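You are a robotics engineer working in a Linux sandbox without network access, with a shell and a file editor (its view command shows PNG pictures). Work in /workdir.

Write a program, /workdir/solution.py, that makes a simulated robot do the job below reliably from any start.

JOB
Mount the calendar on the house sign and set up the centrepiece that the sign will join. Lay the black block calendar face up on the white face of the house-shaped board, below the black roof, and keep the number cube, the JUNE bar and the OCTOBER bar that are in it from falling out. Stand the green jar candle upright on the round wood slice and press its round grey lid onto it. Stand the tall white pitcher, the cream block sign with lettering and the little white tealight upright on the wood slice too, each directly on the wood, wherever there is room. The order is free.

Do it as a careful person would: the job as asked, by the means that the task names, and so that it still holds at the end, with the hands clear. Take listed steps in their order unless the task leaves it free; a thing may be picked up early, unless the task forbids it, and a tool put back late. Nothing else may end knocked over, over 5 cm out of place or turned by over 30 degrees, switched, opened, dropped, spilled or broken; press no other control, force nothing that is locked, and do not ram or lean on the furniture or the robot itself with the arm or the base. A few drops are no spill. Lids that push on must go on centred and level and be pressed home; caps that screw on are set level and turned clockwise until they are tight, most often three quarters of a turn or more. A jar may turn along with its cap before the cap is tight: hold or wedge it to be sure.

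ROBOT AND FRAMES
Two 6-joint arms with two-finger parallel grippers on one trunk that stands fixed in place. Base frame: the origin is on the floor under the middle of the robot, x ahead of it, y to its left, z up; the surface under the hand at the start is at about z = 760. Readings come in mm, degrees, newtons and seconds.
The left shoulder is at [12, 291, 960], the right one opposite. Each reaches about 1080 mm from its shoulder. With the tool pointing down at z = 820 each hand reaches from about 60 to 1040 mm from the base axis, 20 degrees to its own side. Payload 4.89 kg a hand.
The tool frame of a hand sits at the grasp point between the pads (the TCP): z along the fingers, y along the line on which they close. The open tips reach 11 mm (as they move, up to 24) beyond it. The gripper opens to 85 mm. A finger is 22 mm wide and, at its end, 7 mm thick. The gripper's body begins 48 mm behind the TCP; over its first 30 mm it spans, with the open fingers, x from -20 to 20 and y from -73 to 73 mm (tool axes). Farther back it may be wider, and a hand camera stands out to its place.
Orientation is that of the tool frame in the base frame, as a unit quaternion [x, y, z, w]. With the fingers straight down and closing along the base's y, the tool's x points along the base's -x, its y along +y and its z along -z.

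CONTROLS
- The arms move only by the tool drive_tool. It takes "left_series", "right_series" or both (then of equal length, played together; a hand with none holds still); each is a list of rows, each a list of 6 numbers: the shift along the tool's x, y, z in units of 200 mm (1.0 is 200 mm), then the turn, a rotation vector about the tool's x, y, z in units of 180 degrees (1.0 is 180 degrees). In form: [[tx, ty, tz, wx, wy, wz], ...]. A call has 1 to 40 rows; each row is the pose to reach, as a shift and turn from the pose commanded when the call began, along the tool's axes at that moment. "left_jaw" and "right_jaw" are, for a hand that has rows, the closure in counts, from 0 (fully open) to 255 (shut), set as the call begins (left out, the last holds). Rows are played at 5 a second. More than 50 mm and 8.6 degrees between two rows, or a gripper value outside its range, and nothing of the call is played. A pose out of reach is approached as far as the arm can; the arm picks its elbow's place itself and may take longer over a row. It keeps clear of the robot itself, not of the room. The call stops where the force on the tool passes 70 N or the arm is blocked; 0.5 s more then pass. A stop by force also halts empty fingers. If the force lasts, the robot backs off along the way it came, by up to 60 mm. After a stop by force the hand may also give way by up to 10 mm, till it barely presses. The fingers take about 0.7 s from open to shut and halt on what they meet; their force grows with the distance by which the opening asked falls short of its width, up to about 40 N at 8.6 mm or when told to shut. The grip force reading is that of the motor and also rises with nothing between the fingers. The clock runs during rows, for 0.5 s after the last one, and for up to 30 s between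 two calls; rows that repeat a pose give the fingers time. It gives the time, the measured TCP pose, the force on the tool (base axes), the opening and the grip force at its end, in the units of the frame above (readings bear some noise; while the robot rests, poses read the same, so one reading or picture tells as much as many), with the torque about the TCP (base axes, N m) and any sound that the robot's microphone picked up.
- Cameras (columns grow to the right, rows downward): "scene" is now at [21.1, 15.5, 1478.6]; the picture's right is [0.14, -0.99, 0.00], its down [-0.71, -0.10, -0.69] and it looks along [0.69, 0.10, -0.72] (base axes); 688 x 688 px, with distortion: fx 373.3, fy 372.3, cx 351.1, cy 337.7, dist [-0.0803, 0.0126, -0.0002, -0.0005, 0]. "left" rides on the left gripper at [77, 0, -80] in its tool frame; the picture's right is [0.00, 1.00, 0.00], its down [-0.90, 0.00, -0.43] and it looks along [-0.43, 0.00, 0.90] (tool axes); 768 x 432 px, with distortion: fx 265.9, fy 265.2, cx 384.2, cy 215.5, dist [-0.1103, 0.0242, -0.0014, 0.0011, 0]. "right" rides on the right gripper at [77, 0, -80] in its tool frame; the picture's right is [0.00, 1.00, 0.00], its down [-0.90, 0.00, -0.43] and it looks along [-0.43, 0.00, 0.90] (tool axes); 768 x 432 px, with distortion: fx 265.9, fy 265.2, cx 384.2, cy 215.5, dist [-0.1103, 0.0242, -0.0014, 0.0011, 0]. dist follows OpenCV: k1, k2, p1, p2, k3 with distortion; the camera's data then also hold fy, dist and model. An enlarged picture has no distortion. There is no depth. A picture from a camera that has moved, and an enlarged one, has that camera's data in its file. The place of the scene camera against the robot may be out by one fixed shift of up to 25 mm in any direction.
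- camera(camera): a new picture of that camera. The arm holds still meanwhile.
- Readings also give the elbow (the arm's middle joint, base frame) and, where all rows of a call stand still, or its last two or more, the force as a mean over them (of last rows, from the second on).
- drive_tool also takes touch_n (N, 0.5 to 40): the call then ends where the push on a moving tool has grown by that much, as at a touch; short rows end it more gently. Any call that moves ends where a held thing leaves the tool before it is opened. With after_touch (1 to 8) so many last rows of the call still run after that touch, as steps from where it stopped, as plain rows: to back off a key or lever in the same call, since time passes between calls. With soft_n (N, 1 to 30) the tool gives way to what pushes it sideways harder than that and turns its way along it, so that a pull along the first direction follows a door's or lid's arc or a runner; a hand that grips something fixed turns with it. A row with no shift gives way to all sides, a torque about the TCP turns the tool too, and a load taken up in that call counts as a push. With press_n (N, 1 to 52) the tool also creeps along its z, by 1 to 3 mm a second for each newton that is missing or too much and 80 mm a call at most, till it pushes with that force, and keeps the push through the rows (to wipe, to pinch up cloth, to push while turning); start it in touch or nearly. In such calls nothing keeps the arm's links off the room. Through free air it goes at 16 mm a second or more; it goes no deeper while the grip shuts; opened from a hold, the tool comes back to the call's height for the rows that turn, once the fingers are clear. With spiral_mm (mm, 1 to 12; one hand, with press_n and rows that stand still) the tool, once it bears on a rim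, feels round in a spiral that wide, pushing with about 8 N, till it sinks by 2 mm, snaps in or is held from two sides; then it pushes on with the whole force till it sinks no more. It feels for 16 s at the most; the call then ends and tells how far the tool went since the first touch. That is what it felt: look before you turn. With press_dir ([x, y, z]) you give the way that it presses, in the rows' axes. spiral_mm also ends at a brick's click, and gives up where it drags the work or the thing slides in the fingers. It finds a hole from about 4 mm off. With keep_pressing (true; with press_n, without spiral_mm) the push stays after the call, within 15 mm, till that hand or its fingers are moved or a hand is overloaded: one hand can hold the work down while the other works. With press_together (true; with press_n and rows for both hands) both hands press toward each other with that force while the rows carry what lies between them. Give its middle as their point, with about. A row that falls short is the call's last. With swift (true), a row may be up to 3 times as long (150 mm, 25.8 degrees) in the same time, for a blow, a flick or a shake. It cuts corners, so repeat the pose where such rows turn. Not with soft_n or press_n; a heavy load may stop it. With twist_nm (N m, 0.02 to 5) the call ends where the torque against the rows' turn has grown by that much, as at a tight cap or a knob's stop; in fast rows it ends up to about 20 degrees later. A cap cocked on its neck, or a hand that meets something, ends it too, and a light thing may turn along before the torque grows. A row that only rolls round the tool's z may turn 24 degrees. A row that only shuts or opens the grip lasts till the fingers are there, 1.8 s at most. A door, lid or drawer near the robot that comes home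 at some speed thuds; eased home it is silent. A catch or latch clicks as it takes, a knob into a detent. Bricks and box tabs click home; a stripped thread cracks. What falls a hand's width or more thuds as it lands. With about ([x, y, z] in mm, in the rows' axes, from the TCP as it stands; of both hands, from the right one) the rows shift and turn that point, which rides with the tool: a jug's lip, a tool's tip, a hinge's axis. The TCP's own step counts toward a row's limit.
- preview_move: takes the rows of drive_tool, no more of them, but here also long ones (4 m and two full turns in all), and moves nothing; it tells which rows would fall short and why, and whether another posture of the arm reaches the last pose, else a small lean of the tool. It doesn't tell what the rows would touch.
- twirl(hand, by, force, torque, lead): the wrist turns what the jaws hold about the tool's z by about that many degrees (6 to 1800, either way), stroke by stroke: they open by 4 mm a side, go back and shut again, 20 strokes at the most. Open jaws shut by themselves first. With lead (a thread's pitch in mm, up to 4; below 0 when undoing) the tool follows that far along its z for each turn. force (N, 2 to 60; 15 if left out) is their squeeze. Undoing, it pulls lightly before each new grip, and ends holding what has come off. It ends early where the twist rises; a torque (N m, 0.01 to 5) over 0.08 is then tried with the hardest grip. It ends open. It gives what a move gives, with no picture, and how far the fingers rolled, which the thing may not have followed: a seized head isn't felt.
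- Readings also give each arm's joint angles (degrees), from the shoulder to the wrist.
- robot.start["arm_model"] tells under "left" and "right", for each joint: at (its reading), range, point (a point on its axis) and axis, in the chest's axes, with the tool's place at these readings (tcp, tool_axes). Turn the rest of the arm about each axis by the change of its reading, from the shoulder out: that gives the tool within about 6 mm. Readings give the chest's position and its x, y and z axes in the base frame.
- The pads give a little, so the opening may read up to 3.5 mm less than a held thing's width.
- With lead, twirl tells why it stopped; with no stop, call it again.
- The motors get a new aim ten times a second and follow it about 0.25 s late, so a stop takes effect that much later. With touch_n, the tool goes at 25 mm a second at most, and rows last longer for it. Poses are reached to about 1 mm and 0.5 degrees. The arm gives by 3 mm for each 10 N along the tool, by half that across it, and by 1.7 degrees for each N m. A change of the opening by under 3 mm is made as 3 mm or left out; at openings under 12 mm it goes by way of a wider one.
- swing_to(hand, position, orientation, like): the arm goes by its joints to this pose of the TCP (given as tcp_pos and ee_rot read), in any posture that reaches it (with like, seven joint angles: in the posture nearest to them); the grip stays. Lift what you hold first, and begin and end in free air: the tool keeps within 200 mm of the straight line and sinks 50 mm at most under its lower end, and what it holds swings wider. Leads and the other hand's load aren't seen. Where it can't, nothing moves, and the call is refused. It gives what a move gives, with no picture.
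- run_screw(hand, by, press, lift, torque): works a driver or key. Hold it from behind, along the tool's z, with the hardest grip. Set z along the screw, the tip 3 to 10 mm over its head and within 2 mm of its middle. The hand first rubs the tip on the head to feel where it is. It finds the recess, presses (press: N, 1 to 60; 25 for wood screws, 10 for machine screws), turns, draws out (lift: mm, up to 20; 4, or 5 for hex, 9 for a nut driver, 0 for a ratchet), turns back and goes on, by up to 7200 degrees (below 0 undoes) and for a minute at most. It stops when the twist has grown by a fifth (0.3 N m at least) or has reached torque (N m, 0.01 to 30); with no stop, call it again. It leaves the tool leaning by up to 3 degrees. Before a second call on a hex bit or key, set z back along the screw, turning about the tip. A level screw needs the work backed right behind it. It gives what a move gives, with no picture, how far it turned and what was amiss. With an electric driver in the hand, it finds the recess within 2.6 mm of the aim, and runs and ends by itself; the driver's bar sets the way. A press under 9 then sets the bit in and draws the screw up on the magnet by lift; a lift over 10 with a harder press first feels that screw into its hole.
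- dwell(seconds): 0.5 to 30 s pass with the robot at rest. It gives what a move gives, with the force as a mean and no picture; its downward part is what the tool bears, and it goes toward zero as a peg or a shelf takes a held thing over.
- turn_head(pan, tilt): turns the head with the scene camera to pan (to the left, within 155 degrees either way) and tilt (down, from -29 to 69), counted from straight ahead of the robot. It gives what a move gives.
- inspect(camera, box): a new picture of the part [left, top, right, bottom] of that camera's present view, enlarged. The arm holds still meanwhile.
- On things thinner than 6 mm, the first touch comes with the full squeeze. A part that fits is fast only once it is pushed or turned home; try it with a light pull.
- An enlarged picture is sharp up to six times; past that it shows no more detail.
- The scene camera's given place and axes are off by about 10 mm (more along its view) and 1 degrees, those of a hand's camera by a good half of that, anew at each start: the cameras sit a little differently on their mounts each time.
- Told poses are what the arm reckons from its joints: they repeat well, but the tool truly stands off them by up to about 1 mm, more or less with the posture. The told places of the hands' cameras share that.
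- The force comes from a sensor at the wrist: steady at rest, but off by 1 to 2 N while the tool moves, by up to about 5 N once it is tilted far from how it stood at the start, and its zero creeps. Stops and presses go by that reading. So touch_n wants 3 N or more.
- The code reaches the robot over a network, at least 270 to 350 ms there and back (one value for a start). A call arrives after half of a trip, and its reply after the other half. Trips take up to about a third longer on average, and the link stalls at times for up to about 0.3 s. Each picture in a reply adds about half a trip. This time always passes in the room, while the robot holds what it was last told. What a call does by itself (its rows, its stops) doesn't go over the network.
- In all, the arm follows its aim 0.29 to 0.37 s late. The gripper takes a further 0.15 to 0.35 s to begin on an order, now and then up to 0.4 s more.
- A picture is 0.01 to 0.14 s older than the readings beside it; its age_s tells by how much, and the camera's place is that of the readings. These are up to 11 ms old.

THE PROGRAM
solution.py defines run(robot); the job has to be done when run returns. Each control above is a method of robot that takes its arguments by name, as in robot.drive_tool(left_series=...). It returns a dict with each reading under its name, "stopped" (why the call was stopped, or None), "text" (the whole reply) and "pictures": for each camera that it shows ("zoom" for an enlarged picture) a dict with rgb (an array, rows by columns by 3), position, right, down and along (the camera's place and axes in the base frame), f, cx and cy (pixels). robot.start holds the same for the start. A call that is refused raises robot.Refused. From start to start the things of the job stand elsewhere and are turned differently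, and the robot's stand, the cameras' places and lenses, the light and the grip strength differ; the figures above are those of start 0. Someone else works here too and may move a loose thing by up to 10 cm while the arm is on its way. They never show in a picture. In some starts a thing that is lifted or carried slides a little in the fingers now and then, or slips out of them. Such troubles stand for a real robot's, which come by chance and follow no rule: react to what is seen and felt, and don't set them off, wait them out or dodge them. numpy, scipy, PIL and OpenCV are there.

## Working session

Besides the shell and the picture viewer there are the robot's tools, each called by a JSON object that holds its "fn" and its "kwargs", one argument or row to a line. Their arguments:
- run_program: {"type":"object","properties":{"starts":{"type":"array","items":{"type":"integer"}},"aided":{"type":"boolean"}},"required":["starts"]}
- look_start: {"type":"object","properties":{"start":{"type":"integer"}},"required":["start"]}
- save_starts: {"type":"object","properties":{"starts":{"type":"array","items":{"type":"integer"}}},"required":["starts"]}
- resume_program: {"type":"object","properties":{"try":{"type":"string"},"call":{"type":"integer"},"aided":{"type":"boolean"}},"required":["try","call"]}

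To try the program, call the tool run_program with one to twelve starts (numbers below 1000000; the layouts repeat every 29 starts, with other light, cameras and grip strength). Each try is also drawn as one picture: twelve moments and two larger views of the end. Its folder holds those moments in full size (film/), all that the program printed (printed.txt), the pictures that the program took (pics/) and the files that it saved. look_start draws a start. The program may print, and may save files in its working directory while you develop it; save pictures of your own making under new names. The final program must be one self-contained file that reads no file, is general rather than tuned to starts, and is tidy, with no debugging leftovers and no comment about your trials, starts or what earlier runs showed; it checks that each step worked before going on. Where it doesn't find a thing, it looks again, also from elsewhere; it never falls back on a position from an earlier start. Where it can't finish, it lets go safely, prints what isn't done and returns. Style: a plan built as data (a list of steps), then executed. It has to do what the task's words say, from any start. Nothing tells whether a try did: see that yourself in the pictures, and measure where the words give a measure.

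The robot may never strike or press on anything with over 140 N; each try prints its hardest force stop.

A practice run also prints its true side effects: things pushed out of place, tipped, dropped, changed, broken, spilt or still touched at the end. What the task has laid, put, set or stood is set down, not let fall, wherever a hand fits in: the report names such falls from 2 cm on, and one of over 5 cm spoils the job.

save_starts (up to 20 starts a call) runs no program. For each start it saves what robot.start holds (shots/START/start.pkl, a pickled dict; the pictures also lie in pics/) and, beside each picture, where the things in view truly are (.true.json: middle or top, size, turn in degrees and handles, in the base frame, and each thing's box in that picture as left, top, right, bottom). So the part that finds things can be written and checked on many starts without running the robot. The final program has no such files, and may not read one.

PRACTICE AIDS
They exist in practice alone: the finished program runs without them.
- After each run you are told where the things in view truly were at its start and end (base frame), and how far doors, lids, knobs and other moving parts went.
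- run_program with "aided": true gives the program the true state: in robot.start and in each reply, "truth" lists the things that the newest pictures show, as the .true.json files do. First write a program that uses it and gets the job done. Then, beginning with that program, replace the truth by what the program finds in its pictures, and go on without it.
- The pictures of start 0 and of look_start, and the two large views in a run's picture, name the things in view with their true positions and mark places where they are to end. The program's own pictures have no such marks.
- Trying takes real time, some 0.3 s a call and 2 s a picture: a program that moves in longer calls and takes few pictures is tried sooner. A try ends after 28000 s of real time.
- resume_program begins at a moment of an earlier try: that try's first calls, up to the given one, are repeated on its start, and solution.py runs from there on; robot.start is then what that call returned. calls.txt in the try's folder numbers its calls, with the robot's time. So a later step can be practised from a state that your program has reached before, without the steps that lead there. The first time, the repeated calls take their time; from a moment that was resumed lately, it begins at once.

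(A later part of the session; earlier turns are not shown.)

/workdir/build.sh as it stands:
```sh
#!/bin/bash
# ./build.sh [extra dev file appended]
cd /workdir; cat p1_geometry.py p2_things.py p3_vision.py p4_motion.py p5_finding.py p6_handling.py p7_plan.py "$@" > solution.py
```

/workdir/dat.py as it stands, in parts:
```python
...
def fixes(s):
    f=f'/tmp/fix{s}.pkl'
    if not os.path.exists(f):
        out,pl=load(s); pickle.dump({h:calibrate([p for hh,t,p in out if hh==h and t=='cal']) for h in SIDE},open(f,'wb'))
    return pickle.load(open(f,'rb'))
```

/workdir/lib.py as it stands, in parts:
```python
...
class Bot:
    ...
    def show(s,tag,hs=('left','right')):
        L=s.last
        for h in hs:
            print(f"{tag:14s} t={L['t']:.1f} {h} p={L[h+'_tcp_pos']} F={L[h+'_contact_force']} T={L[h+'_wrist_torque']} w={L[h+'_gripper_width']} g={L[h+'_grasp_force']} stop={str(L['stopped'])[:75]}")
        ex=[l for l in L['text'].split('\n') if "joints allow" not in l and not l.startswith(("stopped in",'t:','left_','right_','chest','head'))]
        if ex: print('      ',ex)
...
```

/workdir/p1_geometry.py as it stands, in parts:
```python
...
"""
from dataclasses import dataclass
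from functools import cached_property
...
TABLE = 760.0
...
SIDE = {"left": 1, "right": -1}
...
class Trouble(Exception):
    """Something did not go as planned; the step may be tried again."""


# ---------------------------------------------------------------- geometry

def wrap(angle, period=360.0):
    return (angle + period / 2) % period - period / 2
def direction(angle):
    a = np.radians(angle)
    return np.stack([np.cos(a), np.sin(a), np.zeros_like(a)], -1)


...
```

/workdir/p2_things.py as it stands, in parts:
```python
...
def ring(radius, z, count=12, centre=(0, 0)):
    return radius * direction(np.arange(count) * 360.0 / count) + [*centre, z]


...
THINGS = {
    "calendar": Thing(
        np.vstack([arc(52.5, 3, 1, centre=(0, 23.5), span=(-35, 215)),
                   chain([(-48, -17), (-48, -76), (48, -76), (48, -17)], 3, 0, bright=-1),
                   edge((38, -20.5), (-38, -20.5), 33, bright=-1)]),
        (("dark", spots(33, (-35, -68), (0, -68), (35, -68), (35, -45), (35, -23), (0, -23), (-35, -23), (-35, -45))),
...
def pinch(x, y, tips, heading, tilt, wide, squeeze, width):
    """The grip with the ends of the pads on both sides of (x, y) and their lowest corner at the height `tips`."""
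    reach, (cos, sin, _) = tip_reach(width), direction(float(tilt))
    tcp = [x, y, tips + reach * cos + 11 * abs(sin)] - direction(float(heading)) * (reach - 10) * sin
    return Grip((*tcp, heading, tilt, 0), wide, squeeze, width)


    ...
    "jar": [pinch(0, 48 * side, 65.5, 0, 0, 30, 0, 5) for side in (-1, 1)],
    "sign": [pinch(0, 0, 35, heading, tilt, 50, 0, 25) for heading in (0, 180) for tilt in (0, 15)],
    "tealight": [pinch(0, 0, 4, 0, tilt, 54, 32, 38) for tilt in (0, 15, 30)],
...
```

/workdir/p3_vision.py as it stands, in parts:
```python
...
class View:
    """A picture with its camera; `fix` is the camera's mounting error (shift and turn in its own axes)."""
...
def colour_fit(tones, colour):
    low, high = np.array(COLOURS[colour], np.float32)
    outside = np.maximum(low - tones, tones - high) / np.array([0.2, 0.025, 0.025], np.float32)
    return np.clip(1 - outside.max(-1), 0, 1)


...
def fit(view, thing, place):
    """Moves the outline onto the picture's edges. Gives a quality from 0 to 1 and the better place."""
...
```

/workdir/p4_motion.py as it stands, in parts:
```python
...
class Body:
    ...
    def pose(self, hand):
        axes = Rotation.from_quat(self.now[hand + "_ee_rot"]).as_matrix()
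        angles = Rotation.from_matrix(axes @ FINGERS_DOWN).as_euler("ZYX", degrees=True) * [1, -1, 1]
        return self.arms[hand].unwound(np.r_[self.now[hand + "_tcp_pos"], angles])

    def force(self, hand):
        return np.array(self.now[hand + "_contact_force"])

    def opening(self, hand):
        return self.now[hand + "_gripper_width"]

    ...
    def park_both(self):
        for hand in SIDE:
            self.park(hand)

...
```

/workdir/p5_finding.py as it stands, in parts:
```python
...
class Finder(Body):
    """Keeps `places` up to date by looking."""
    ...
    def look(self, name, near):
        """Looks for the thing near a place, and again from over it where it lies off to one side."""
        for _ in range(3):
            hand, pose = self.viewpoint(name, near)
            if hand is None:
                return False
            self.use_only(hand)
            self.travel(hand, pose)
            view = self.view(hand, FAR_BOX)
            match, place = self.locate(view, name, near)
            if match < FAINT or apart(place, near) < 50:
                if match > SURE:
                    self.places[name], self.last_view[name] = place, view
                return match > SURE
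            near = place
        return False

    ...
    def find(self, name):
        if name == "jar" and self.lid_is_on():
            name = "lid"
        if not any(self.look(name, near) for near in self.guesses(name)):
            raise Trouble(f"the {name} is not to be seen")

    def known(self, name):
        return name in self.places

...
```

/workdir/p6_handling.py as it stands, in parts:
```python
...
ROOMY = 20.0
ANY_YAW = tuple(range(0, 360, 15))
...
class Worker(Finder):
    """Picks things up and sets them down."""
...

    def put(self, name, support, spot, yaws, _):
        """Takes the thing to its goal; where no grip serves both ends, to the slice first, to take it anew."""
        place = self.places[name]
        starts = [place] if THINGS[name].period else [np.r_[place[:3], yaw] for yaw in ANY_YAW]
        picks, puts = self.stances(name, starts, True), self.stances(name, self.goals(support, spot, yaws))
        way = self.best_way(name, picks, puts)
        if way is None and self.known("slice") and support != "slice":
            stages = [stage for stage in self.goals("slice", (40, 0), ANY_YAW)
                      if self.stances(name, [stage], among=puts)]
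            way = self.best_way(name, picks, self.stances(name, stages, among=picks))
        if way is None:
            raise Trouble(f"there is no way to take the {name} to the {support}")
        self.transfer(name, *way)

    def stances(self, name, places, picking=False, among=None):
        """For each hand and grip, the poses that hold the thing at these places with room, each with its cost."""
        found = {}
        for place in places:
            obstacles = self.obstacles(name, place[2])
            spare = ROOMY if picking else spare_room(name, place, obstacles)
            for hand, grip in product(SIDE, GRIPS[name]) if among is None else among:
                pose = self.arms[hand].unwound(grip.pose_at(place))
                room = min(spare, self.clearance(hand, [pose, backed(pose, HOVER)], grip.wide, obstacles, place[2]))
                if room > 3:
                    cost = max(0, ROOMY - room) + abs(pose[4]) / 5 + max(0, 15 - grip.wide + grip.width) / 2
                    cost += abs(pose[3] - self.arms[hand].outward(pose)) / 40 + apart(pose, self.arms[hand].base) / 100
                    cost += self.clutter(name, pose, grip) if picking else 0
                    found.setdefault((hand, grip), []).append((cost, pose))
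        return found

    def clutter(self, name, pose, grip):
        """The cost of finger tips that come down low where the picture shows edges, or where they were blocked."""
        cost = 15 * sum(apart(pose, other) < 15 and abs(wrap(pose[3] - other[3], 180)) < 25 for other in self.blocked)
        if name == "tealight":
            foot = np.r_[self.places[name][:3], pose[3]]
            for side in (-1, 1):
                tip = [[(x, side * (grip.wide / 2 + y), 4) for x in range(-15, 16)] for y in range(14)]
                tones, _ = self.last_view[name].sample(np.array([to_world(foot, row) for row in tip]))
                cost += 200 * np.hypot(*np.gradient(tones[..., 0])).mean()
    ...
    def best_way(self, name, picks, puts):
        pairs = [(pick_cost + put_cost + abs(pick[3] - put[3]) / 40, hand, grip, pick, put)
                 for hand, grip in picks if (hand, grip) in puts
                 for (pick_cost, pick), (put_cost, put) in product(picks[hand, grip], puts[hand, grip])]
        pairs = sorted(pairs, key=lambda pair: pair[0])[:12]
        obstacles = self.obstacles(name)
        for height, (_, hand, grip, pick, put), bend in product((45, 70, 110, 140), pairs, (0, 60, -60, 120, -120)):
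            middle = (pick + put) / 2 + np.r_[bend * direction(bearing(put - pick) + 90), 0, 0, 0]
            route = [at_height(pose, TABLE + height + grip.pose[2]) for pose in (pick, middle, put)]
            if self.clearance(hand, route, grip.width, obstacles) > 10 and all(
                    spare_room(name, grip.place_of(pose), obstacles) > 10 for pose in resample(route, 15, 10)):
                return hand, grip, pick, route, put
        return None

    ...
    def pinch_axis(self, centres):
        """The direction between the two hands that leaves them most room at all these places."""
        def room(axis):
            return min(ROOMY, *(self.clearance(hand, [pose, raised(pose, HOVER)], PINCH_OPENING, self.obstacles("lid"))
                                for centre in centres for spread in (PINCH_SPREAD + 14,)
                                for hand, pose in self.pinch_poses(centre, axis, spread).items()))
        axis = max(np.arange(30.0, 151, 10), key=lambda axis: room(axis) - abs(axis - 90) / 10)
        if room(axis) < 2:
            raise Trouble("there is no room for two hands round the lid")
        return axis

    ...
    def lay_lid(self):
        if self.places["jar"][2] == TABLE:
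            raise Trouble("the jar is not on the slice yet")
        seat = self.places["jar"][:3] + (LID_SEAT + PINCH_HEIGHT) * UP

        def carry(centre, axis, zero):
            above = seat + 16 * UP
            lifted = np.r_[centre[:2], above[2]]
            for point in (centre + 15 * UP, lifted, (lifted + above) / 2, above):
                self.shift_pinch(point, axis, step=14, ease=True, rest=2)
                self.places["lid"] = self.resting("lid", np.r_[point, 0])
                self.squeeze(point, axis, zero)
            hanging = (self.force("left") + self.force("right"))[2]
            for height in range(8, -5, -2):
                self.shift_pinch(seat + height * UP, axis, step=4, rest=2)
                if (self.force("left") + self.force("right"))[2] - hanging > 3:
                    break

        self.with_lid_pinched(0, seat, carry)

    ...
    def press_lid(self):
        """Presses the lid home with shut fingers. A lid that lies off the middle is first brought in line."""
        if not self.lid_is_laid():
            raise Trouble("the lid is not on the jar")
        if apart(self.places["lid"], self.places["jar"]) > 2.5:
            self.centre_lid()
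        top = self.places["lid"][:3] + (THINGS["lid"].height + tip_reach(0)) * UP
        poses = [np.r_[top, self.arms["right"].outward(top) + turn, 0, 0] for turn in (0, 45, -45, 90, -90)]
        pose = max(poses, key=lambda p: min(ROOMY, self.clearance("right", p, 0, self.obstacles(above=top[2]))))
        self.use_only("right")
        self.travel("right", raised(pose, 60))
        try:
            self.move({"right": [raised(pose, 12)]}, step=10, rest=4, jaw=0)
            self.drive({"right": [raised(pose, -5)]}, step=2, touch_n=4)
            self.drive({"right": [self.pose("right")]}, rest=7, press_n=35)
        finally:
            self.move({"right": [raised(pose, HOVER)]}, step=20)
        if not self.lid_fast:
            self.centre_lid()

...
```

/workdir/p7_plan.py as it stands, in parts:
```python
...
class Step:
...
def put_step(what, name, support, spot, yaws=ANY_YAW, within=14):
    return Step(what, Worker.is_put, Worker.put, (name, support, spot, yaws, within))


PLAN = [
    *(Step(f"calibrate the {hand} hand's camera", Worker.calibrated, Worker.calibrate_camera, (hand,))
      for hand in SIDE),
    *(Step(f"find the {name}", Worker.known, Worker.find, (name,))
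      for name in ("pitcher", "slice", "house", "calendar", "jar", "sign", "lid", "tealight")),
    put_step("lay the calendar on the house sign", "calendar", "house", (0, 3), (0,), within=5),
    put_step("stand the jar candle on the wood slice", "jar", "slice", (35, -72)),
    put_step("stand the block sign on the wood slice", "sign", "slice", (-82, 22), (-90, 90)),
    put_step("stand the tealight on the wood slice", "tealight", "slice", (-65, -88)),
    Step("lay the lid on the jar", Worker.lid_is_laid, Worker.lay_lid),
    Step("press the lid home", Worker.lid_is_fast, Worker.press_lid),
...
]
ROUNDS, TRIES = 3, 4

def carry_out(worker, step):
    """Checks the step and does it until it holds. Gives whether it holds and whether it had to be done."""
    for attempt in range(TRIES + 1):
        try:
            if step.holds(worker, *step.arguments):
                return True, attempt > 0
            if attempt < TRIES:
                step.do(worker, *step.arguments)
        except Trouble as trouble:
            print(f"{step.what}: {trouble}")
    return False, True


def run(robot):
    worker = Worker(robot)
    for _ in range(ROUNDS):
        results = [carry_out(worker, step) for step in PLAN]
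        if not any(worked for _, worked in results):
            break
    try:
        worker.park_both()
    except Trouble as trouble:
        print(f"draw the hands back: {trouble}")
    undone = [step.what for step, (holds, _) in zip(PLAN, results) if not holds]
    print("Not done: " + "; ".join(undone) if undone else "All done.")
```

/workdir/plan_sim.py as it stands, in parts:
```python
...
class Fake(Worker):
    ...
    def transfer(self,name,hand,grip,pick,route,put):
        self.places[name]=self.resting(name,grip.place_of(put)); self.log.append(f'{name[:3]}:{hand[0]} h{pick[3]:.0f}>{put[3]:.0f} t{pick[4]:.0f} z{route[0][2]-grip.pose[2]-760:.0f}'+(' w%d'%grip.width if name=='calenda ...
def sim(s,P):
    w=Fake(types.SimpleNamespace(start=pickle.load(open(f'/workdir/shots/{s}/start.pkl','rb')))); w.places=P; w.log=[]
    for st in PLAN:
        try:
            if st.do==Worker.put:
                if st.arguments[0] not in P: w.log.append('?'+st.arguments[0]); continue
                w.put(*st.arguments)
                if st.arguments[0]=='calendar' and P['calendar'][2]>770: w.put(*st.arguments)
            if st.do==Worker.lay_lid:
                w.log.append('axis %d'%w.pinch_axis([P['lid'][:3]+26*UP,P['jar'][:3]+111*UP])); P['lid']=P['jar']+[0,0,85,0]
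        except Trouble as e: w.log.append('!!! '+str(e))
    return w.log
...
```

```bash
cd /workdir; python3 - <<'E'
s=open('p6_handling.py').read()
a=s.index('    def put(self'); b=s.index('    def stances(')
s=s[:a]+'''    def put(self, name, support, spot, yaws, _):
        goals = self.goals(support, spot, yaws)
        way = self.way_to(name, goals) or self.way_aside(name, goals)
        if not way:
            raise Blocked(f"there is no way to take the {name} to the {support}")
        self.transfer(*way)

    def way_to(self, name, goals):
        """The way to one of the goals or, where no grip serves both ends, to the slice, to take the thing anew."""
        place = self.places[name]
        starts = [place] if THINGS[name].period else [np.r_[place[:3], yaw] for yaw in ANY_YAW]
        picks, puts = self.stances(name, starts, picking=True), self.stances(name, goals)
        way = self.best_way(name, picks, puts)
        if not way and picks and name == "calendar" and self.known("slice"):
            stages = [stage for stage in self.goals("slice", (40, 0), ANY_YAW)
                      if self.stances(name, [stage], among=puts)]
            way = self.best_way(name, picks, self.stances(name, stages, among=picks))
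        return way

    def way_aside(self, name, goals):
        """The way to set the tall pitcher aside on bare table, so that an arm gets past it to the thing."""
        pitcher = self.places.get("pitcher")
        if name == "pitcher" or pitcher is None or pitcher[2] != TABLE:
            return None
        for distance, angle in product((90, 140, 190), np.arange(0.0, 360, 30)):
            aside = pitcher + np.r_[distance * direction(angle), 0]
            ground = np.vstack([ring(radius, 0, 36) for radius in (20, 40, 60, 80)]) + aside[:3]
            tones, shown = self.last_view["pitcher"].sample(ground[None])
            hidden = np.linalg.norm(ground - pitcher[:3], axis=1) < 100
            if (hidden | (shown & (colour_fit(tones, "pale") > 0.3))).all():
                self.places["pitcher"] = aside
                frees = self.way_to(name, goals)
                self.places["pitcher"] = pitcher
                if frees and (way := self.way_to("pitcher", [aside])):
                    return way
        return None

'''+s[b:]
s=s.replace("return hand, grip, pick, route, put\n","return name, hand, grip, pick, route, put\n")
s=s.replace('raise Trouble("there is no room for two','raise Blocked("there is no room for two').replace('raise Trouble("the jar is not on the slice yet")','raise Blocked("the jar is not on the slice yet")').replace('raise Trouble("the lid is not on the jar")','raise Blocked("the lid is not on the jar")')
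open('p6_handling.py','w').write(s)
s=open('p1_geometry.py').read()
s=s.replace('''may be tried again."""
''','''may be tried again."""


class Blocked(Trouble):
    """The step cannot be done as things stand; other steps may change that."""
''')
open('p1_geometry.py','w').write(s)
s=open('p5_finding.py').read()
s=s.replace('raise Trouble(f"the {name} is not to be seen")','raise Blocked(f"the {name} is not to be seen")')
open('p5_finding.py','w').write(s)
s=open('p7_plan.py').read()
j='''    put_step("stand the jar candle on the wood slice", "jar", "slice", (35, -72)),\n'''
s=s.replace(j,'').replace('    Step("lay the lid',j+'    Step("lay the lid')
s=s.replace("ROUNDS, TRIES = 3, 4","ROUNDS, TRIES = 3, 6")
s=s.replace('''            print(f"{step.what}: {trouble}")
''','''            print(f"{step.what}: {trouble}")
            if isinstance(trouble, Blocked):
                break
''')
open('p7_plan.py','w').write(s)
s=open('plan_sim.py').read()
s=s.replace("w.places=P; w.log=[]","w.places=P; w.log=[]; w.last_view['pitcher']=FakeView(P['slice'])")
s=s.replace("def sim(","""class FakeView:
    def __init__(s,c): s.c=c
    def sample(s,p):
        r=p[...,:2]-s.c[:2]; ok=(r[...,0]>-175)&(r[...,0]<110)&(r[...,1]>175)&(r[...,1]<600)
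        return np.zeros(p.shape,np.float32),ok
def sim(""")
s=s.replace("if st.arguments[0]=='calendar' and P['calendar'][2]>770: w.put(*st.arguments)","for _ in range(3):\n                    if st.arguments[0]=='calendar' and P['calendar'][2]!=765: w.put(*st.arguments)")
open('plan_sim.py','w').write(s)
E
./build.sh; python3 plan_sim.py | sed 's/ t0 / /g; s/ z45//g'
```

```text
0 cal:r h35>78 t30 w51 | sig:r h-31>-90 | tea:r h0>-45 | jar:r h-0>-0 | axis 90 | pit:l h70>45 0.5
1 cal:l h43>30 t20 w51 | cal:r h30>78 t30 w51 | sig:r h22>90 | tea:r h-45>-45 | jar:r h0>-0 | axis 90 | pit:l h7>-30 0.8
2 cal:l h62>45 t25 w51 | cal:r h45>78 t20 w51 | sig:r h-33>90 | tea:r h75>75 | jar:r h0>0 | axis 90 | pit:l h77>60 0.9
3 cal:l h11>0 t20 w51 | cal:r h0>78 t20 w51 | sig:r h17>90 | tea:r h15>75 | jar:r h0>-0 | axis 90 | pit:l h94>45 0.9
4 cal:r h46>78 t35 w51 | sig:r h-43>-90 | tea:l h-15>-45 | jar:r h0>0 | axis 90 | pit:l h2>-0 0.5
5 cal:l h-24>-12 t10 w76 | sig:r h23>90 | tea:r h90>75 | jar:r h0>0 | axis 90 | pit:l h-1>-30 0.5
6 cal:r h2>-0 t25 w51 | cal:r h90>-12 t20 w76 | sig:r h42>90 | tea:r h-0>-45 | jar:r h0>0 | axis 90 | pit:l h-89>-45 0.8
7 cal:r h38>78 t25 w51 | !!! there is no way to take the sign to the slice | tea:r h15>15 | jar:r h15>15 | axis 80 | pit:l h-10>-15 0.6
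8 cal:r h82>-12 t20 w76 | sig:r h-82>-90 | tea:r h-30>-45 | jar:r h0>-0 | axis 90 | pit:l h-0>-0 0.5
9 cal:l h60>-12 t20 w76 | sig:r h38>90 | tea:l h-30>-45 | jar:r h0>-0 | axis 90 | pit:l h81>45 0.5
10 cal:r h6>-12 t30 w76 | sig:r h-68>-90 | tea:r h0>-45 | jar:r h-0>-0 | axis 90 | pit:l h70>45 0.5
11 pit:l h91>91 | cal:l h-16>-15 w51 | cal:r h-15>78 t10 w51 | sig:r h26>90 | tea:r h0>-45 | jar:r h0>0 | axis 90 | pit:l h91>45 1.4
12 cal:l h-52>-12 t10 w76 | sig:r h-63>-90 | tea:r h-0>-45 | jar:r h15>15 | axis 90 | pit:l h-18>-15 0.5
13 cal:l h14>15 t20 w76 | cal:r h-75>78 t10 w51 | sig:r h-24>90 | tea:r h30>75 | jar:r h0>-0 | axis 90 | pit:l h70>45 0.9
14 cal:l h-96>-12 t20 w76 | sig:r h-23>90 | tea:r h15>75 | jar:r h0>0 | axis 90 | pit:l h0>-0 0.5
15 cal:l h-86>-15 t10 w51 | cal:r h-15>78 t10 w51 | sig:r h17>90 | tea:l h-15>-45 | jar:r h0>0 | axis 90 | pit:l h-8>-30 1.1
16 cal:l h-96>-30 w51 | cal:r h-30>78 w51 | sig:r h48>-90 | tea:r h15>75 | jar:r h-0>0 | axis 90 | pit:l h5>-0 1.3
17 cal:r h40>30 t20 w51 | cal:r h30>-102 w51 | sig:r h-64>-90 | tea:r h0>-45 | jar:r h-15>-15 | axis 90 | pit:l h-84>-45 1.1
18 cal:r h35>30 t25 w51 | cal:r h30>-102 w51 | sig:r h55>90 | tea:r h-0>-45 | jar:r h-15>-15 | axis 90 | pit:l h-6>-15 1.0
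19 pit:l h-15>-15 | cal:l h-11>-15 t20 w76 | cal:r h-105>78 t10 w51 | sig:r h-16>90 | tea:r h-30>-45 | jar:r h-0>0 | axis 90 | pit:l h-15>-30 1.3
20 cal:r h14>15 t30 w76 | cal:r h-75>78 w51 | sig:r h53>90 | tea:r h-45>-45 | jar:r h-0>0 | axis 90 | pit:l h19>15 0.9
21 cal:l h-34>-30 t10 w51 | cal:r h-30>78 w51 | sig:r h-16>90 | tea:r h-45>-45 | jar:r h-0>0 | axis 90 | pit:l h19>-30 1.2
22 cal:l h7>-0 t20 w51 | cal:r h-0>78 t10 w51 | sig:r h49>90 | tea:r h0>-45 | jar:r h-0>-0 | axis 90 | pit:l h86>45 0.9
23 cal:l h-9>-15 t20 w51 | cal:r h-15>-102 t-20 w51 | !!! there is no way to take the sign to the slice | tea:r h15>15 | jar:r h30>30 | axis 90 | pit:l h14>15 1.0
24 cal:r h85>78 t20 w51 | sig:r h47>90 | tea:r h0>-45 | jar:r h0>0 | axis 90 | pit:l h1>-30 0.5
25 cal:l h-2>-15 t10 w51 | cal:r h165>78 t10 w51 | sig:r h117>90 | tea:r h15>75 | jar:r h-15>-15 | axis 90 | pit:l h-1>-0 1.1
26 cal:l h-3>-12 t25 w76 | sig:r h94>90 | tea:r h-0>-45 | jar:r h-0>0 | axis 90 | pit:l h89>45 0.5
27 cal:l h-91>-12 t10 w76 | sig:r h-45>-90 | tea:l h-45>-45 | jar:r h15>15 | axis 90 | pit:l h74>45 0.5
28 cal:r h0>-12 t20 w76 | sig:r h88>90 | tea:r h15>75 | jar:r h-0>0 | axis 90 | pit:l h77>45 0.5
```

```bash
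cd /workdir; python3 - <<'E'
s=open('p2_things.py').read()
s=s.replace('''[pinch(0, 0, 35, heading, tilt, 50, 0, 25) for heading in (0, 180) for tilt in (0, 15)]''','''[pinch(0, 0, tips, heading, tilt, 46, 0, 25) for tips, heading, tilt in product((35, 53), (0, 180), (0, 15))]''')
open('p2_things.py','w').write(s)
s=open('p6_handling.py').read()
s=s.replace('''                    cost = max(0, ROOMY - room) + abs(pose[4]) / 5 + max(0, 15 - grip.wide + grip.width) / 2
''','''                    cost = max(0, ROOMY - room) + max(0, 15 - grip.wide + grip.width) / 2
                    cost += abs(pose[4]) / 5 + grip.pose[2] / 8
''')
open('p6_handling.py','w').write(s)
s=open('p7_plan.py').read()
a=s.index('def run(robot)')
s=s[:a]+'''def work_through(worker):
    """Takes the steps in order; one that fails waits until another has changed something.

    Gives the steps that do not hold, and whether any work was needed.
    """
    pending, waiting, begun, any_work = list(PLAN), [], Counter(), False
    while pending:
        step = pending.pop(0)
        begun[step] += 1
        holds, worked = carry_out(worker, step)
        any_work |= worked
        if not holds:
            waiting.append(step)
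        elif worked:
            pending = [other for other in waiting if begun[other] < ROUNDS] + pending
            waiting = [other for other in waiting if other not in pending]
    return waiting, any_work


def run(robot):
    worker = Worker(robot)
    for _ in range(ROUNDS):
        undone, any_work = work_through(worker)
        if not any_work:
            break
    try:
        worker.park_both()
    except Trouble as trouble:
        print(f"draw the hands back: {trouble}")
    print("Not done: " + "; ".join(step.what for step in undone) if undone else "All done.")
'''
open('p7_plan.py','w').write(s)
s=open('p1_geometry.py').read()
s=s.replace("from dataclasses","from collections import Counter\nfrom dataclasses")
open('p1_geometry.py','w').write(s)
E
cat > dev.py <<'E'


# ======== development harness (not part of the final program)
import pickle, time, functools, builtins, traceback
np.set_printoptions(precision=1, suppress=True, linewidth=200)
_LOG = []; _W = []; _PICS = []
def log(*a):
    t = _W[0].now['t'] if _W else 0
    with open('log.txt', 'a') as f: f.write(f'[{t:6.1f} #{len(_LOG)}] ' + ' '.join(str(x) for x in a) + '\n')
def print(*a):
    builtins.print(f"[{_W[0].now['t']:.0f}]", *a); log('PRINT', *a)
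def _wrap(cls, name, show):
    f = getattr(cls, name)
    def g(self, *a, **k):
        r = f(self, *a, **k); show(self, r, *a, **k); return r
    setattr(cls, name, g)
def _before(cls, name, show):
    f = getattr(cls, name)
    def g(self, *a, **k):
        show(self, *a, **k); return f(self, *a, **k)
    setattr(cls, name, g)
def _call(self, r, control, **k):
    if not _W: _W.append(self)
    _LOG.append(control)
    if control == 'drive_tool':
        hs = [h for h in SIDE if h + '_series' in k]
        opt = {x: y for x, y in k.items() if 'series' not in x}
        heard = [l for l in r['text'].splitlines() if l.startswith('heard')]
        log('   drive', len(k[hs[0] + '_series']), opt, *[f"{h[0]} {self.pose(h)} F{self.force(h)} w{self.opening(h)}" for h in hs], r['stopped'] or '', *heard)
    if control == 'inspect': _PICS.append((len(_LOG), k['camera'], r['pictures']['zoom']))
_wrap(Body, 'call', _call)
_wrap(Finder, 'locate', lambda s, r, v, n, near: log('locate', n, 'pic', len(_PICS), f'{r[0]:.2f}', r[1], 'near', near))
_before(Worker, 'transfer', lambda s, n, h, g, pick, route, put: log('TRANSFER', n, h, pick, '->', put, 'w', g.width, 'z', round(route[0][2] - g.pose[2] - 760)))
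def _check(self, hand, name, place, f=Finder.check_again):
    pic = self.picture; keep = []
    self.picture = lambda *a: keep.append(pic(*a)) or keep[-1]
    try: return f(self, hand, name, place)
    finally:
        del self.picture
        if keep:
            q, p = fit(View(keep[0], self.fixes[hand]), THINGS[name], place); log('check', name, 'pic', len(_PICS), f'{q:.2f}', p - place)
Finder.check_again = _check
_run = run
def run(robot):
    try: _run(robot)
    finally:
        if _W:
            log('END', _W[0].places)
            pickle.dump((_PICS, _W[0].fixes), open('pics.pkl', 'wb'))
E
./build.sh dev.py; ./build.sh; python3 plan_sim.py | grep -c '!!!'; ./build.sh dev.py
```

```text
1
```

{"fn": "run_program", "kwargs": {
  "starts": [0,1]
}}

```text
start 0: the program ran to its end; ended at 1996 s after 964 calls; force stops 0; side effects: none; picture: runs/018_start0/film.png
truly, at the start (base frame, mm): block calendar middle [954.0, 70.0, 777.0], turned -145.0 degrees; house sign front top [965.0, -137.0, 765.0], turned -102.0 degrees; jar candle middle [650.0, -290.0, 804.0], turned -90.0 degrees; wood slice top [620.0, -30.0, 785.0], turned -90.0 degrees; white pitcher middle [559.0, 436.0, 890.0], turned -20.0 degrees; block sign middle [634.0, -417.0, 797.0], turned 149.0 degrees; tealight middle [739.0, -255.0, 768.0], turned 113.0 degrees; glue gun trigger middle [865.0, -428.0, 776.0], turned to -0.0 degrees (shut 0.0, open 17.0); glue gun middle [863.0, -439.0, 776.0], turned -67.0 degrees; candle lid middle [510.0, -290.0, 767.0], turned -90.0 degrees; loaded glue stick middle [884.0, -312.0, 776.0], slid to 0.0 (shut 0.0, open 126.0); wood slice middle [623.0, -30.0, 772.0], turned -90.0 degrees; glue gun cord middle [785.0,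 -609.0, 768.0]; wood offcut middle [769.0, 91.0, 764.0], turned -105.0 degrees; drip tile middle [959.0, -502.0, 762.0], turned -67.0 degrees; wood offcut middle [795.0, 143.0, 764.0], turned -50.0 degrees
truly, at the end (base frame, mm): block calendar middle [966.0, -139.0, 782.0], turned -103.0 degrees; house sign front top [965.0, -137.0, 765.0], turned -102.0 degrees; jar candle middle [655.0, -103.0, 829.0], turned -88.0 degrees; wood slice top [620.0, -30.0, 785.0], turned -90.0 degrees; white pitcher middle [665.0, 56.0, 915.0], turned -42.0 degrees; block sign middle [537.0, -8.0, 822.0], turned 90.0 degrees; tealight middle [554.0, -117.0, 793.0], turned 144.0 degrees
truly, parts that move: glue gun trigger turns from 0 (shut) to 17 (open) degrees: -0 at the start, -0 to -0 on the way, -0 at the end; loaded glue stick slides from 0 (shut) to 126 (open) mm: 0 at the start, 0 to 0 on the way, 0 at the end; third third trim cabinet drawer slides from 0 (shut) to 125 (open) mm: 0 at the start, 0 to 0 on the way, 0 at the end; bottom right trim cabinet drawer slides from 0 (shut) to 125 (open) mm: 0 at the start, 0 to 0 on the way, 0 at the end; bottom third trim cabinet drawer slides from 0 (shut) to 125 (open) mm: 0 at the start, 0 to 0 on the way, 0 at the end; bottom second trim cabinet drawer slides from 0 (shut) to 125 (open) mm: 0 at the start, 0 to 0 on the way, 0 at the end; second right trim cabinet drawer slides from 0 (shut) to 125 (open) mm: 0 at the start, 0 to 0 on the way, 0 at the end; second third trim cabinet drawer slides from 0 (shut) to 125 (open) mm: 0 at the start, 0 to 0 on the way, 0 at the end
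[261] lay the calendar on the house sign: stopped in row 8 (right hand): the held thing left the tool; the commanded pose is now the measured one
[701] stand the pitcher on the wood slice: the slice is not to be seen
[867] stand the block sign on the wood slice: the slice is not to be seen
[1021] stand the tealight on the wood slice: the slice is not to be seen
[1179] stand the jar candle on the wood slice: the slice is not to be seen
[1341] stand the pitcher on the wood slice: the slice is not to be seen
[1509] stand the block sign on the wood slice: the slice is not to be seen
[1668] stand the tealight on the wood slice: the slice is not to be seen
[1826] stand the jar candle on the wood slice: the slice is not to be seen
[1991] stand the pitcher on the wood slice: the slice is not to be seen
[1996] Not done: stand the block sign on the wood slice; stand the tealight on the wood slice; stand the jar candle on the wood slice; stand the pitcher on the wood slice

start 1: the program ran to its end; ended at 2286 s after 1012 calls; force stops 0; side effects: none; picture: runs/018_start1/film.png
truly, at the start (base frame, mm): block calendar middle [998.0, 103.0, 777.0], turned -137.0 degrees; house sign front top [1015.0, -87.0, 765.0], turned -102.0 degrees; jar candle middle [700.0, -240.0, 804.0], turned -90.0 degrees; wood slice top [670.0, 20.0, 785.0], turned -90.0 degrees; white pitcher middle [659.0, 450.0, 890.0], turned 97.0 degrees; block sign middle [655.0, -452.0, 797.0], turned -158.0 degrees; tealight middle [828.0, -191.0, 768.0], turned 118.0 degrees; wood slice middle [673.0, 20.0, 772.0], turned -90.0 degrees; wood offcut middle [819.0, 142.0, 764.0], turned -105.0 degrees; wood offcut middle [845.0, 193.0, 764.0], turned -50.0 degrees; blank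 plaque middle [835.0, 330.0, 766.0], turned -86.0 degrees; candle lid middle [560.0, -240.0, 767.0], turned -90.0 degrees; low digit cube middle [976.0, 155.0, 777.0], turned -137.0 degrees
truly, at the end (base frame, mm): block calendar middle [1018.0, -88.0, 782.0], turned -103.0 degrees; house sign front top [1015.0, -87.0, 765.0], turned -102.0 degrees; jar candle middle [705.0, -54.0, 829.0], turned -90.0 degrees; wood slice top [670.0, 20.0, 785.0], turned -90.0 degrees; white pitcher middle [687.0, 100.0, 915.0], turned 54.0 degrees; block sign middle [588.0, 42.0, 822.0], turned -90.0 degrees; tealight middle [605.0, -69.0, 793.0], turned 61.0 degrees
truly, parts that move: loaded glue stick slides from 0 (shut) to 126 (open) mm: 0 at the start, 0 to 0 on the way, 0 at the end; glue gun trigger turns from 0 (shut) to 17 (open) degrees: -0 at the start, -0 to -0 on the way, -0 at the end; feed carriage slides from 0 (shut) to 5 (open) mm: -0 at the start, -0 to -0 on the way, -0 at the end; top second trim cabinet drawer slides from 0 (shut) to 125 (open) mm: 0 at the start, 0 to 0 on the way, 0 at the end; top right trim cabinet drawer slides from 0 (shut) to 125 (open) mm: 0 at the start, 0 to 0 on the way, 0 at the end; second right trim cabinet drawer slides from 0 (shut) to 125 (open) mm: 0 at the start, 0 to 0 on the way, 0 at the end; third right trim cabinet drawer slides from 0 (shut) to 125 (open) mm: 0 at the start, 0 to 0 on the way, 0 at the end; top left trim cabinet drawer slides from 0 (shut) to 125 (open) mm: 0 at the start, 0 to 0 on the way, 0 at the end
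[506] stand the tealight on the wood slice: the fingers closed to 32 mm, not on the tealight
[930] stand the pitcher on the wood slice: the slice is not to be seen
[1100] stand the block sign on the wood slice: the slice is not to be seen
[1264] stand the tealight on the wood slice: the slice is not to be seen
[1425] stand the jar candle on the wood slice: the slice is not to be seen
[1602] stand the pitcher on the wood slice: the slice is not to be seen
[1782] stand the block sign on the wood slice: the slice is not to be seen
[1946] stand the tealight on the wood slice: the slice is not to be seen
[2105] stand the jar candle on the wood slice: the slice is not to be seen
[2282] stand the pitcher on the wood slice: the slice is not to be seen
[2286] Not done: stand the block sign on the wood slice; stand the tealight on the wood slice; stand the jar candle on the wood slice; stand the pitcher on the wood slice
```

View /workdir/runs/018_start0/film.png

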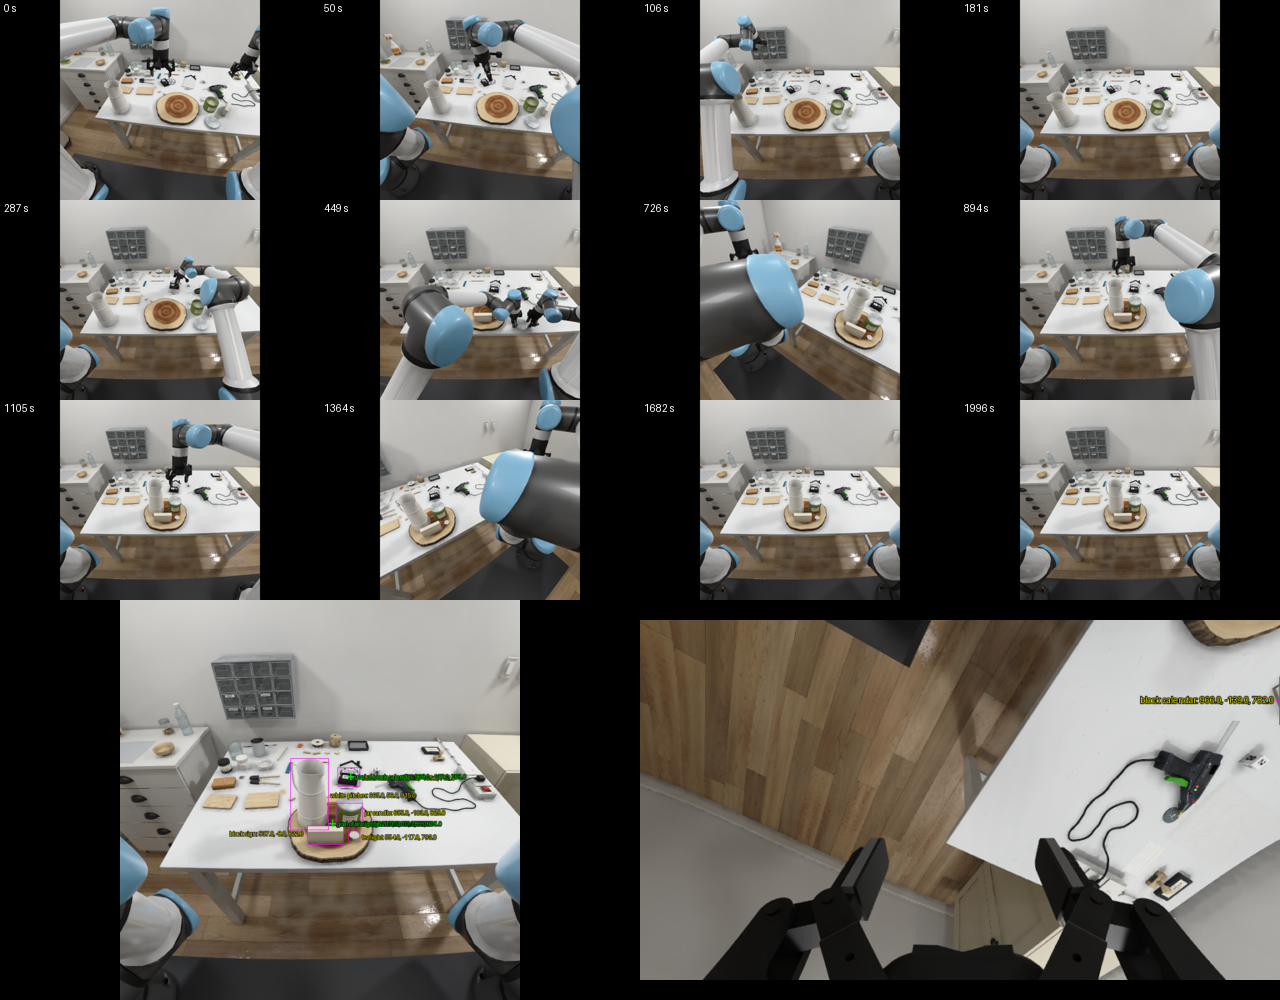

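```bash
cd /workdir; cp solution.py sol_v1_dev.py; ls runs/018_start0 | head -20; grep -v 'drive' runs/018_start0/log.txt | head -75 | cut -c1-170
```

```text
calls.txt
film
film.png
log.txt
pics
pics.pkl
printed.txt
solution.py
[  73.2 #41] locate pitcher pic 18 0.07 [1004.8  -73.2  760.   104.6] near [865.  21. 760. 305.]
[  76.0 #43] locate pitcher pic 19 0.17 [1127.   201.4  760.    13.8] near [1093.  186.  760.  250.]
[  78.9 #45] locate pitcher pic 20 0.23 [1123.3  485.9  760.   182. ] near [1087.  447.  760.  320.]
[  81.0 #47] locate pitcher pic 21 0.13 [1100.9  553.1  760.   304.8] near [1123.3  485.9  760.   182. ]
[ 100.2 #56] locate pitcher pic 25 0.07 [1005.4  -73.   760.   104.4] near [865.  21. 760. 305.]
[ 103.1 #58] locate pitcher pic 26 0.15 [1126.3  228.8  760.   325. ] near [1093.  183.  760.  255.]
[ 105.5 #60] locate pitcher pic 27 0.28 [1123.6  443.1  760.   180.9] near [1087.  351.  760.  315.]
[ 107.8 #62] locate pitcher pic 28 0.17 [1102.3  533.6  760.   309.8] near [1123.6  443.1  760.   180.9]
[ 115.8 #65] locate pitcher pic 29 0.04 [ 583.2 -484.   760.    15.8] near [ 500. -600.  760.    0.]
[ 119.8 #67] locate pitcher pic 30 0.06 [ 597.9 -325.7  760.    40.3] near [ 500. -360.  760.    0.]
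[ 122.8 #69] locate pitcher pic 31 0.07 [ 578.4 -209.4  760.   309.4] near [ 500. -120.  760.    0.]
[ 131.6 #72] locate pitcher pic 32 0.02 [514.5 257.9 760.    0.4] near [500. 120. 760.   0.]
[ 135.6 #74] locate pitcher pic 33 0.40 [552.3 417.  760.  339.2] near [500. 360. 760.   0.]
[ 137.6 #76] locate pitcher pic 34 0.61 [551.3 416.9 760.  340.6] near [552.3 417.  760.  339.2]
[ 153.6 #85] locate slice pic 38 0.85 [619.4 -30.4 760.  270.2] near [610. -45. 760. 185.]
[ 158.4 #87] locate house pic 39 0.60 [ 962.  -137.6  760.   257.1] near [ 961. -135.  760.  260.]
[ 174.8 #90] locate calendar pic 40 0.53 [953.2  69.6 760.  213.3] near [913.  78. 785. 215.]
[ 184.5 #93] locate jar pic 41 0.94 [ 649.3 -290.7  760.     0. ] near [ 619. -285.  785.    0.]
[ 196.0 #96] locate sign pic 42 0.04 [827.2 254.7 760.  105.3] near [859. 279. 765.  95.]
[ 203.9 #99] locate sign pic 43 0.74 [ 633.7 -417.7  760.   149.2] near [ 568. -387.  760.  150.]
[ 205.8 #101] locate sign pic 44 0.75 [ 633.2 -417.7  760.   149.3] near [ 633.7 -417.7  760.   149.2]
[ 209.2 #103] locate lid pic 45 0.60 [ 509.6 -290.5  760.     0. ] near [ 436. -261.  845.    0.]
[ 211.3 #105] locate lid pic 46 0.66 [ 509.4 -290.9  760.     0. ] near [ 509.6 -290.5  760.     0. ]
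[ 214.5 #107] locate tealight pic 47 0.60 [ 738.4 -255.6  760.     0. ] near [ 733. -258.  760.    0.]
[ 217.0 #109] locate house pic 48 0.61 [ 962.3 -137.4  760.   257.1] near [ 962.  -137.6  760.   257.1]
[ 226.8 #112] locate calendar pic 49 0.56 [953.7  70.  760.  213.1] near [953.2  69.6 760.  213.3]
[ 226.8 #112] TRANSFER calendar right [924.2 105.7 792.3  33.1  30.    0. ] -> [ 919.2 -133.   797.3   77.1   30.     0. ] w 51 z 45
[ 238.0 #115] check calendar pic 50 0.67 [-1.3  0.4  0.   0.3]
[ 260.8 #125] PRINT lay the calendar on the house sign: stopped in row 8 (right hand): the held thing left the tool; the commanded pose is now the measured one
[ 263.2 #127] locate house pic 51 0.58 [ 962.9 -137.4  760.   257.1] near [ 962.3 -137.4  760.   257.1]
[ 265.7 #129] locate calendar pic 52 0.47 [953.9 -18.3 760.  230.2] near [ 962.8  -33.4  760.  -125. ]
[ 265.7 #129] TRANSFER calendar right [916.2   8.3 792.1  50.2  20.    0. ] -> [ 920.2 -131.3  797.1   77.1   20.     0. ] w 51 z 45
[ 268.7 #131] check calendar pic 53 0.57 [0.3 0.9 0.  0.1]
[ 299.3 #143] locate house pic 54 0.58 [ 962.2 -137.4  760.   257.1] near [ 962.9 -137.4  760.   257.1]
[ 301.4 #145] locate calendar pic 55 0.50 [ 964.9 -139.2  765.   256.3] near [ 965.9 -137.8  765.  -102.9]
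[ 304.9 #147] locate slice pic 56 0.87 [619.5 -30.3 760.  269.9] near [619.4 -30.4 760.  270.2]
[ 308.6 #149] locate sign pic 57 0.75 [ 633.3 -417.5  760.   149.2] near [ 633.2 -417.7  760.   149.3]
[ 308.6 #149] TRANSFER sign right [ 633.3 -417.5  818.6  -30.8    0.     0. ] -> [537.5  -8.3 843.6 -90.    0.    0. ] w 25 z 45
[ 310.9 #151] check sign pic 58 0.94 [-0.   0.1  0.   0. ]
[ 345.1 #164] locate slice pic 59 0.80 [619.1 -30.2 760.  270.2] near [619.5 -30.3 760.  269.9]
[ 347.3 #166] locate sign pic 60 0.76 [536.8  -8.9 785.   90.1] near [ 537.5   -8.5  785.  -269.8]
[ 349.5 #168] locate slice pic 61 0.81 [619.2 -30.  760.  270.2] near [619.1 -30.2 760.  270.2]
[ 352.7 #170] locate tealight pic 62 0.69 [ 738.4 -255.5  760.     0. ] near [ 738.4 -255.6  760.     0. ]
[ 352.7 #170] TRANSFER tealight right [ 738.4 -255.5  786.5   45.     0.     0. ] -> [ 554.2 -118.   811.5   75.     0.     0. ] w 38 z 45
[ 355.8 #172] check tealight pic 63 0.98 [-0.3 -0.6  0.   0. ]
[ 381.2 #182] locate slice pic 64 0.81 [619.2 -29.9 760.  270.2] near [619.2 -30.  760.  270.2]
[ 383.6 #184] locate tealight pic 65 0.84 [ 553.7 -116.9  785.     0. ] near [ 553.7 -118.1  785.    75. ]
[ 385.9 #186] locate slice pic 66 0.81 [619.4 -30.2 760.  270.1] near [619.2 -29.9 760.  270.2]
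[ 388.9 #188] locate jar pic 67 0.94 [ 649.3 -290.5  760.     0. ] near [ 649.3 -290.7  760.     0. ]
[ 388.9 #188] TRANSFER jar right [ 649.3 -338.5  849.4    0.     0.     0. ] -> [ 654.4 -150.2  874.4   -0.     0.     0. ] w 5 z 45
[ 391.1 #190] check jar pic 68 1.00 [-0.3 -0.3  0.   0. ]
[ 417.1 #200] locate slice pic 69 0.67 [619.1 -30.2 760.  270.1] near [619.4 -30.2 760.  270.1]
[ 419.3 #202] locate jar pic 70 0.91 [ 655.1 -103.7  785.     0. ] near [ 655.5 -102.   785.    -0.1]
[ 421.0 #204] locate jar pic 71 0.91 [ 654.9 -104.   785.     0. ] near [ 655.1 -103.7  785.     0. ]
[ 424.9 #206] locate lid pic 72 0.74 [ 509.2 -290.8  760.     0. ] near [ 509.4 -290.9  760.     0. ]
[ 434.2 #209] check lid pic 73 0.87 [ 0.2 -0.7  0.   0. ]
[ 498.7 #240] locate lid pic 74 0.83 [ 654.4 -103.9  870.     0. ] near [ 654.9 -104.   870.     0. ]
[ 500.4 #242] locate lid pic 75 0.85 [ 654.7 -103.7  870.     0. ] near [ 654.4 -103.9  870.     0. ]
[ 502.5 #244] locate slice pic 76 0.61 [619.4 -30.4 760.  270.2] near [619.1 -30.2 760.  270.1]
[ 510.9 #247] locate pitcher pic 77 0.61 [551.7 417.  760.  340.6] near [551.3 416.9 760.  340.6]
[ 510.9 #247] TRANSFER pitcher left [ 509.2  431.9 1005.    70.6    0.    -6. ] -> [ 622.5   71.4 1030.    45.     0.    -6. ] w 7 z 45
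[ 514.4 #249] check pitcher pic 78 0.66 [3.3 2.5 0.  1.3]
[ 549.8 #261] locate slice pic 79 0.17 [619.3 -33.9 760.  119.4] near [619.4 -30.4 760.  270.2]
[ 568.3 #270] locate slice pic 83 0.31 [619.6 -30.1 760.  269.3] near [610. -45. 760. 355.]
[ 577.0 #273] locate slice pic 84 0.01 [778.2 368.1 760.   66.3] near [787. 246. 760. 170.]
[ 580.7 #275] locate slice pic 85 0.00 [1163.7  398.8  760.   200.2] near [1147.  387.  760.  130.]
[ 598.2 #284] locate slice pic 89 0.20 [619.7 -33.5 760.  118.7] near [607. -45. 760. 200.]
[ 607.1 #287] locate slice pic 90 0.01 [778.3 368.1 760.   68.7] near [787. 246. 760. 170.]
[ 610.8 #289] locate slice pic 91 0.00 [1165.4  399.1  760.   201.1] near [1147.  384.  760.  130.]
[ 617.9 #292] locate slice pic 92 0.01 [ 509.2 -722.9  760.   219.2] near [ 500. -600.  760.    0.]
[ 621.0 #294] locate slice pic 93 0.00 [ 525.9 -358.6  760.    15.6] near [ 500. -360.  760.    0.]
[ 624.0 #296] locate slice pic 94 0.25 [619.4 -30.2 760.  269.1] near [ 500. -120.  760.    0.]
[ 626.4 #298] locate slice pic 95 0.24 [619.9 -30.1 760.  269.4] near [619.4 -30.2 760.  269.1]
[ 634.8 #301] locate slice pic 96 0.14 [626.6 -23.  760.  129.4] near [500. 120. 760.   0.]
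[ 638.0 #303] locate slice pic 97 0.01 [472.6 420.1 760.  241.6] near [500. 360. 760.   0.]
```

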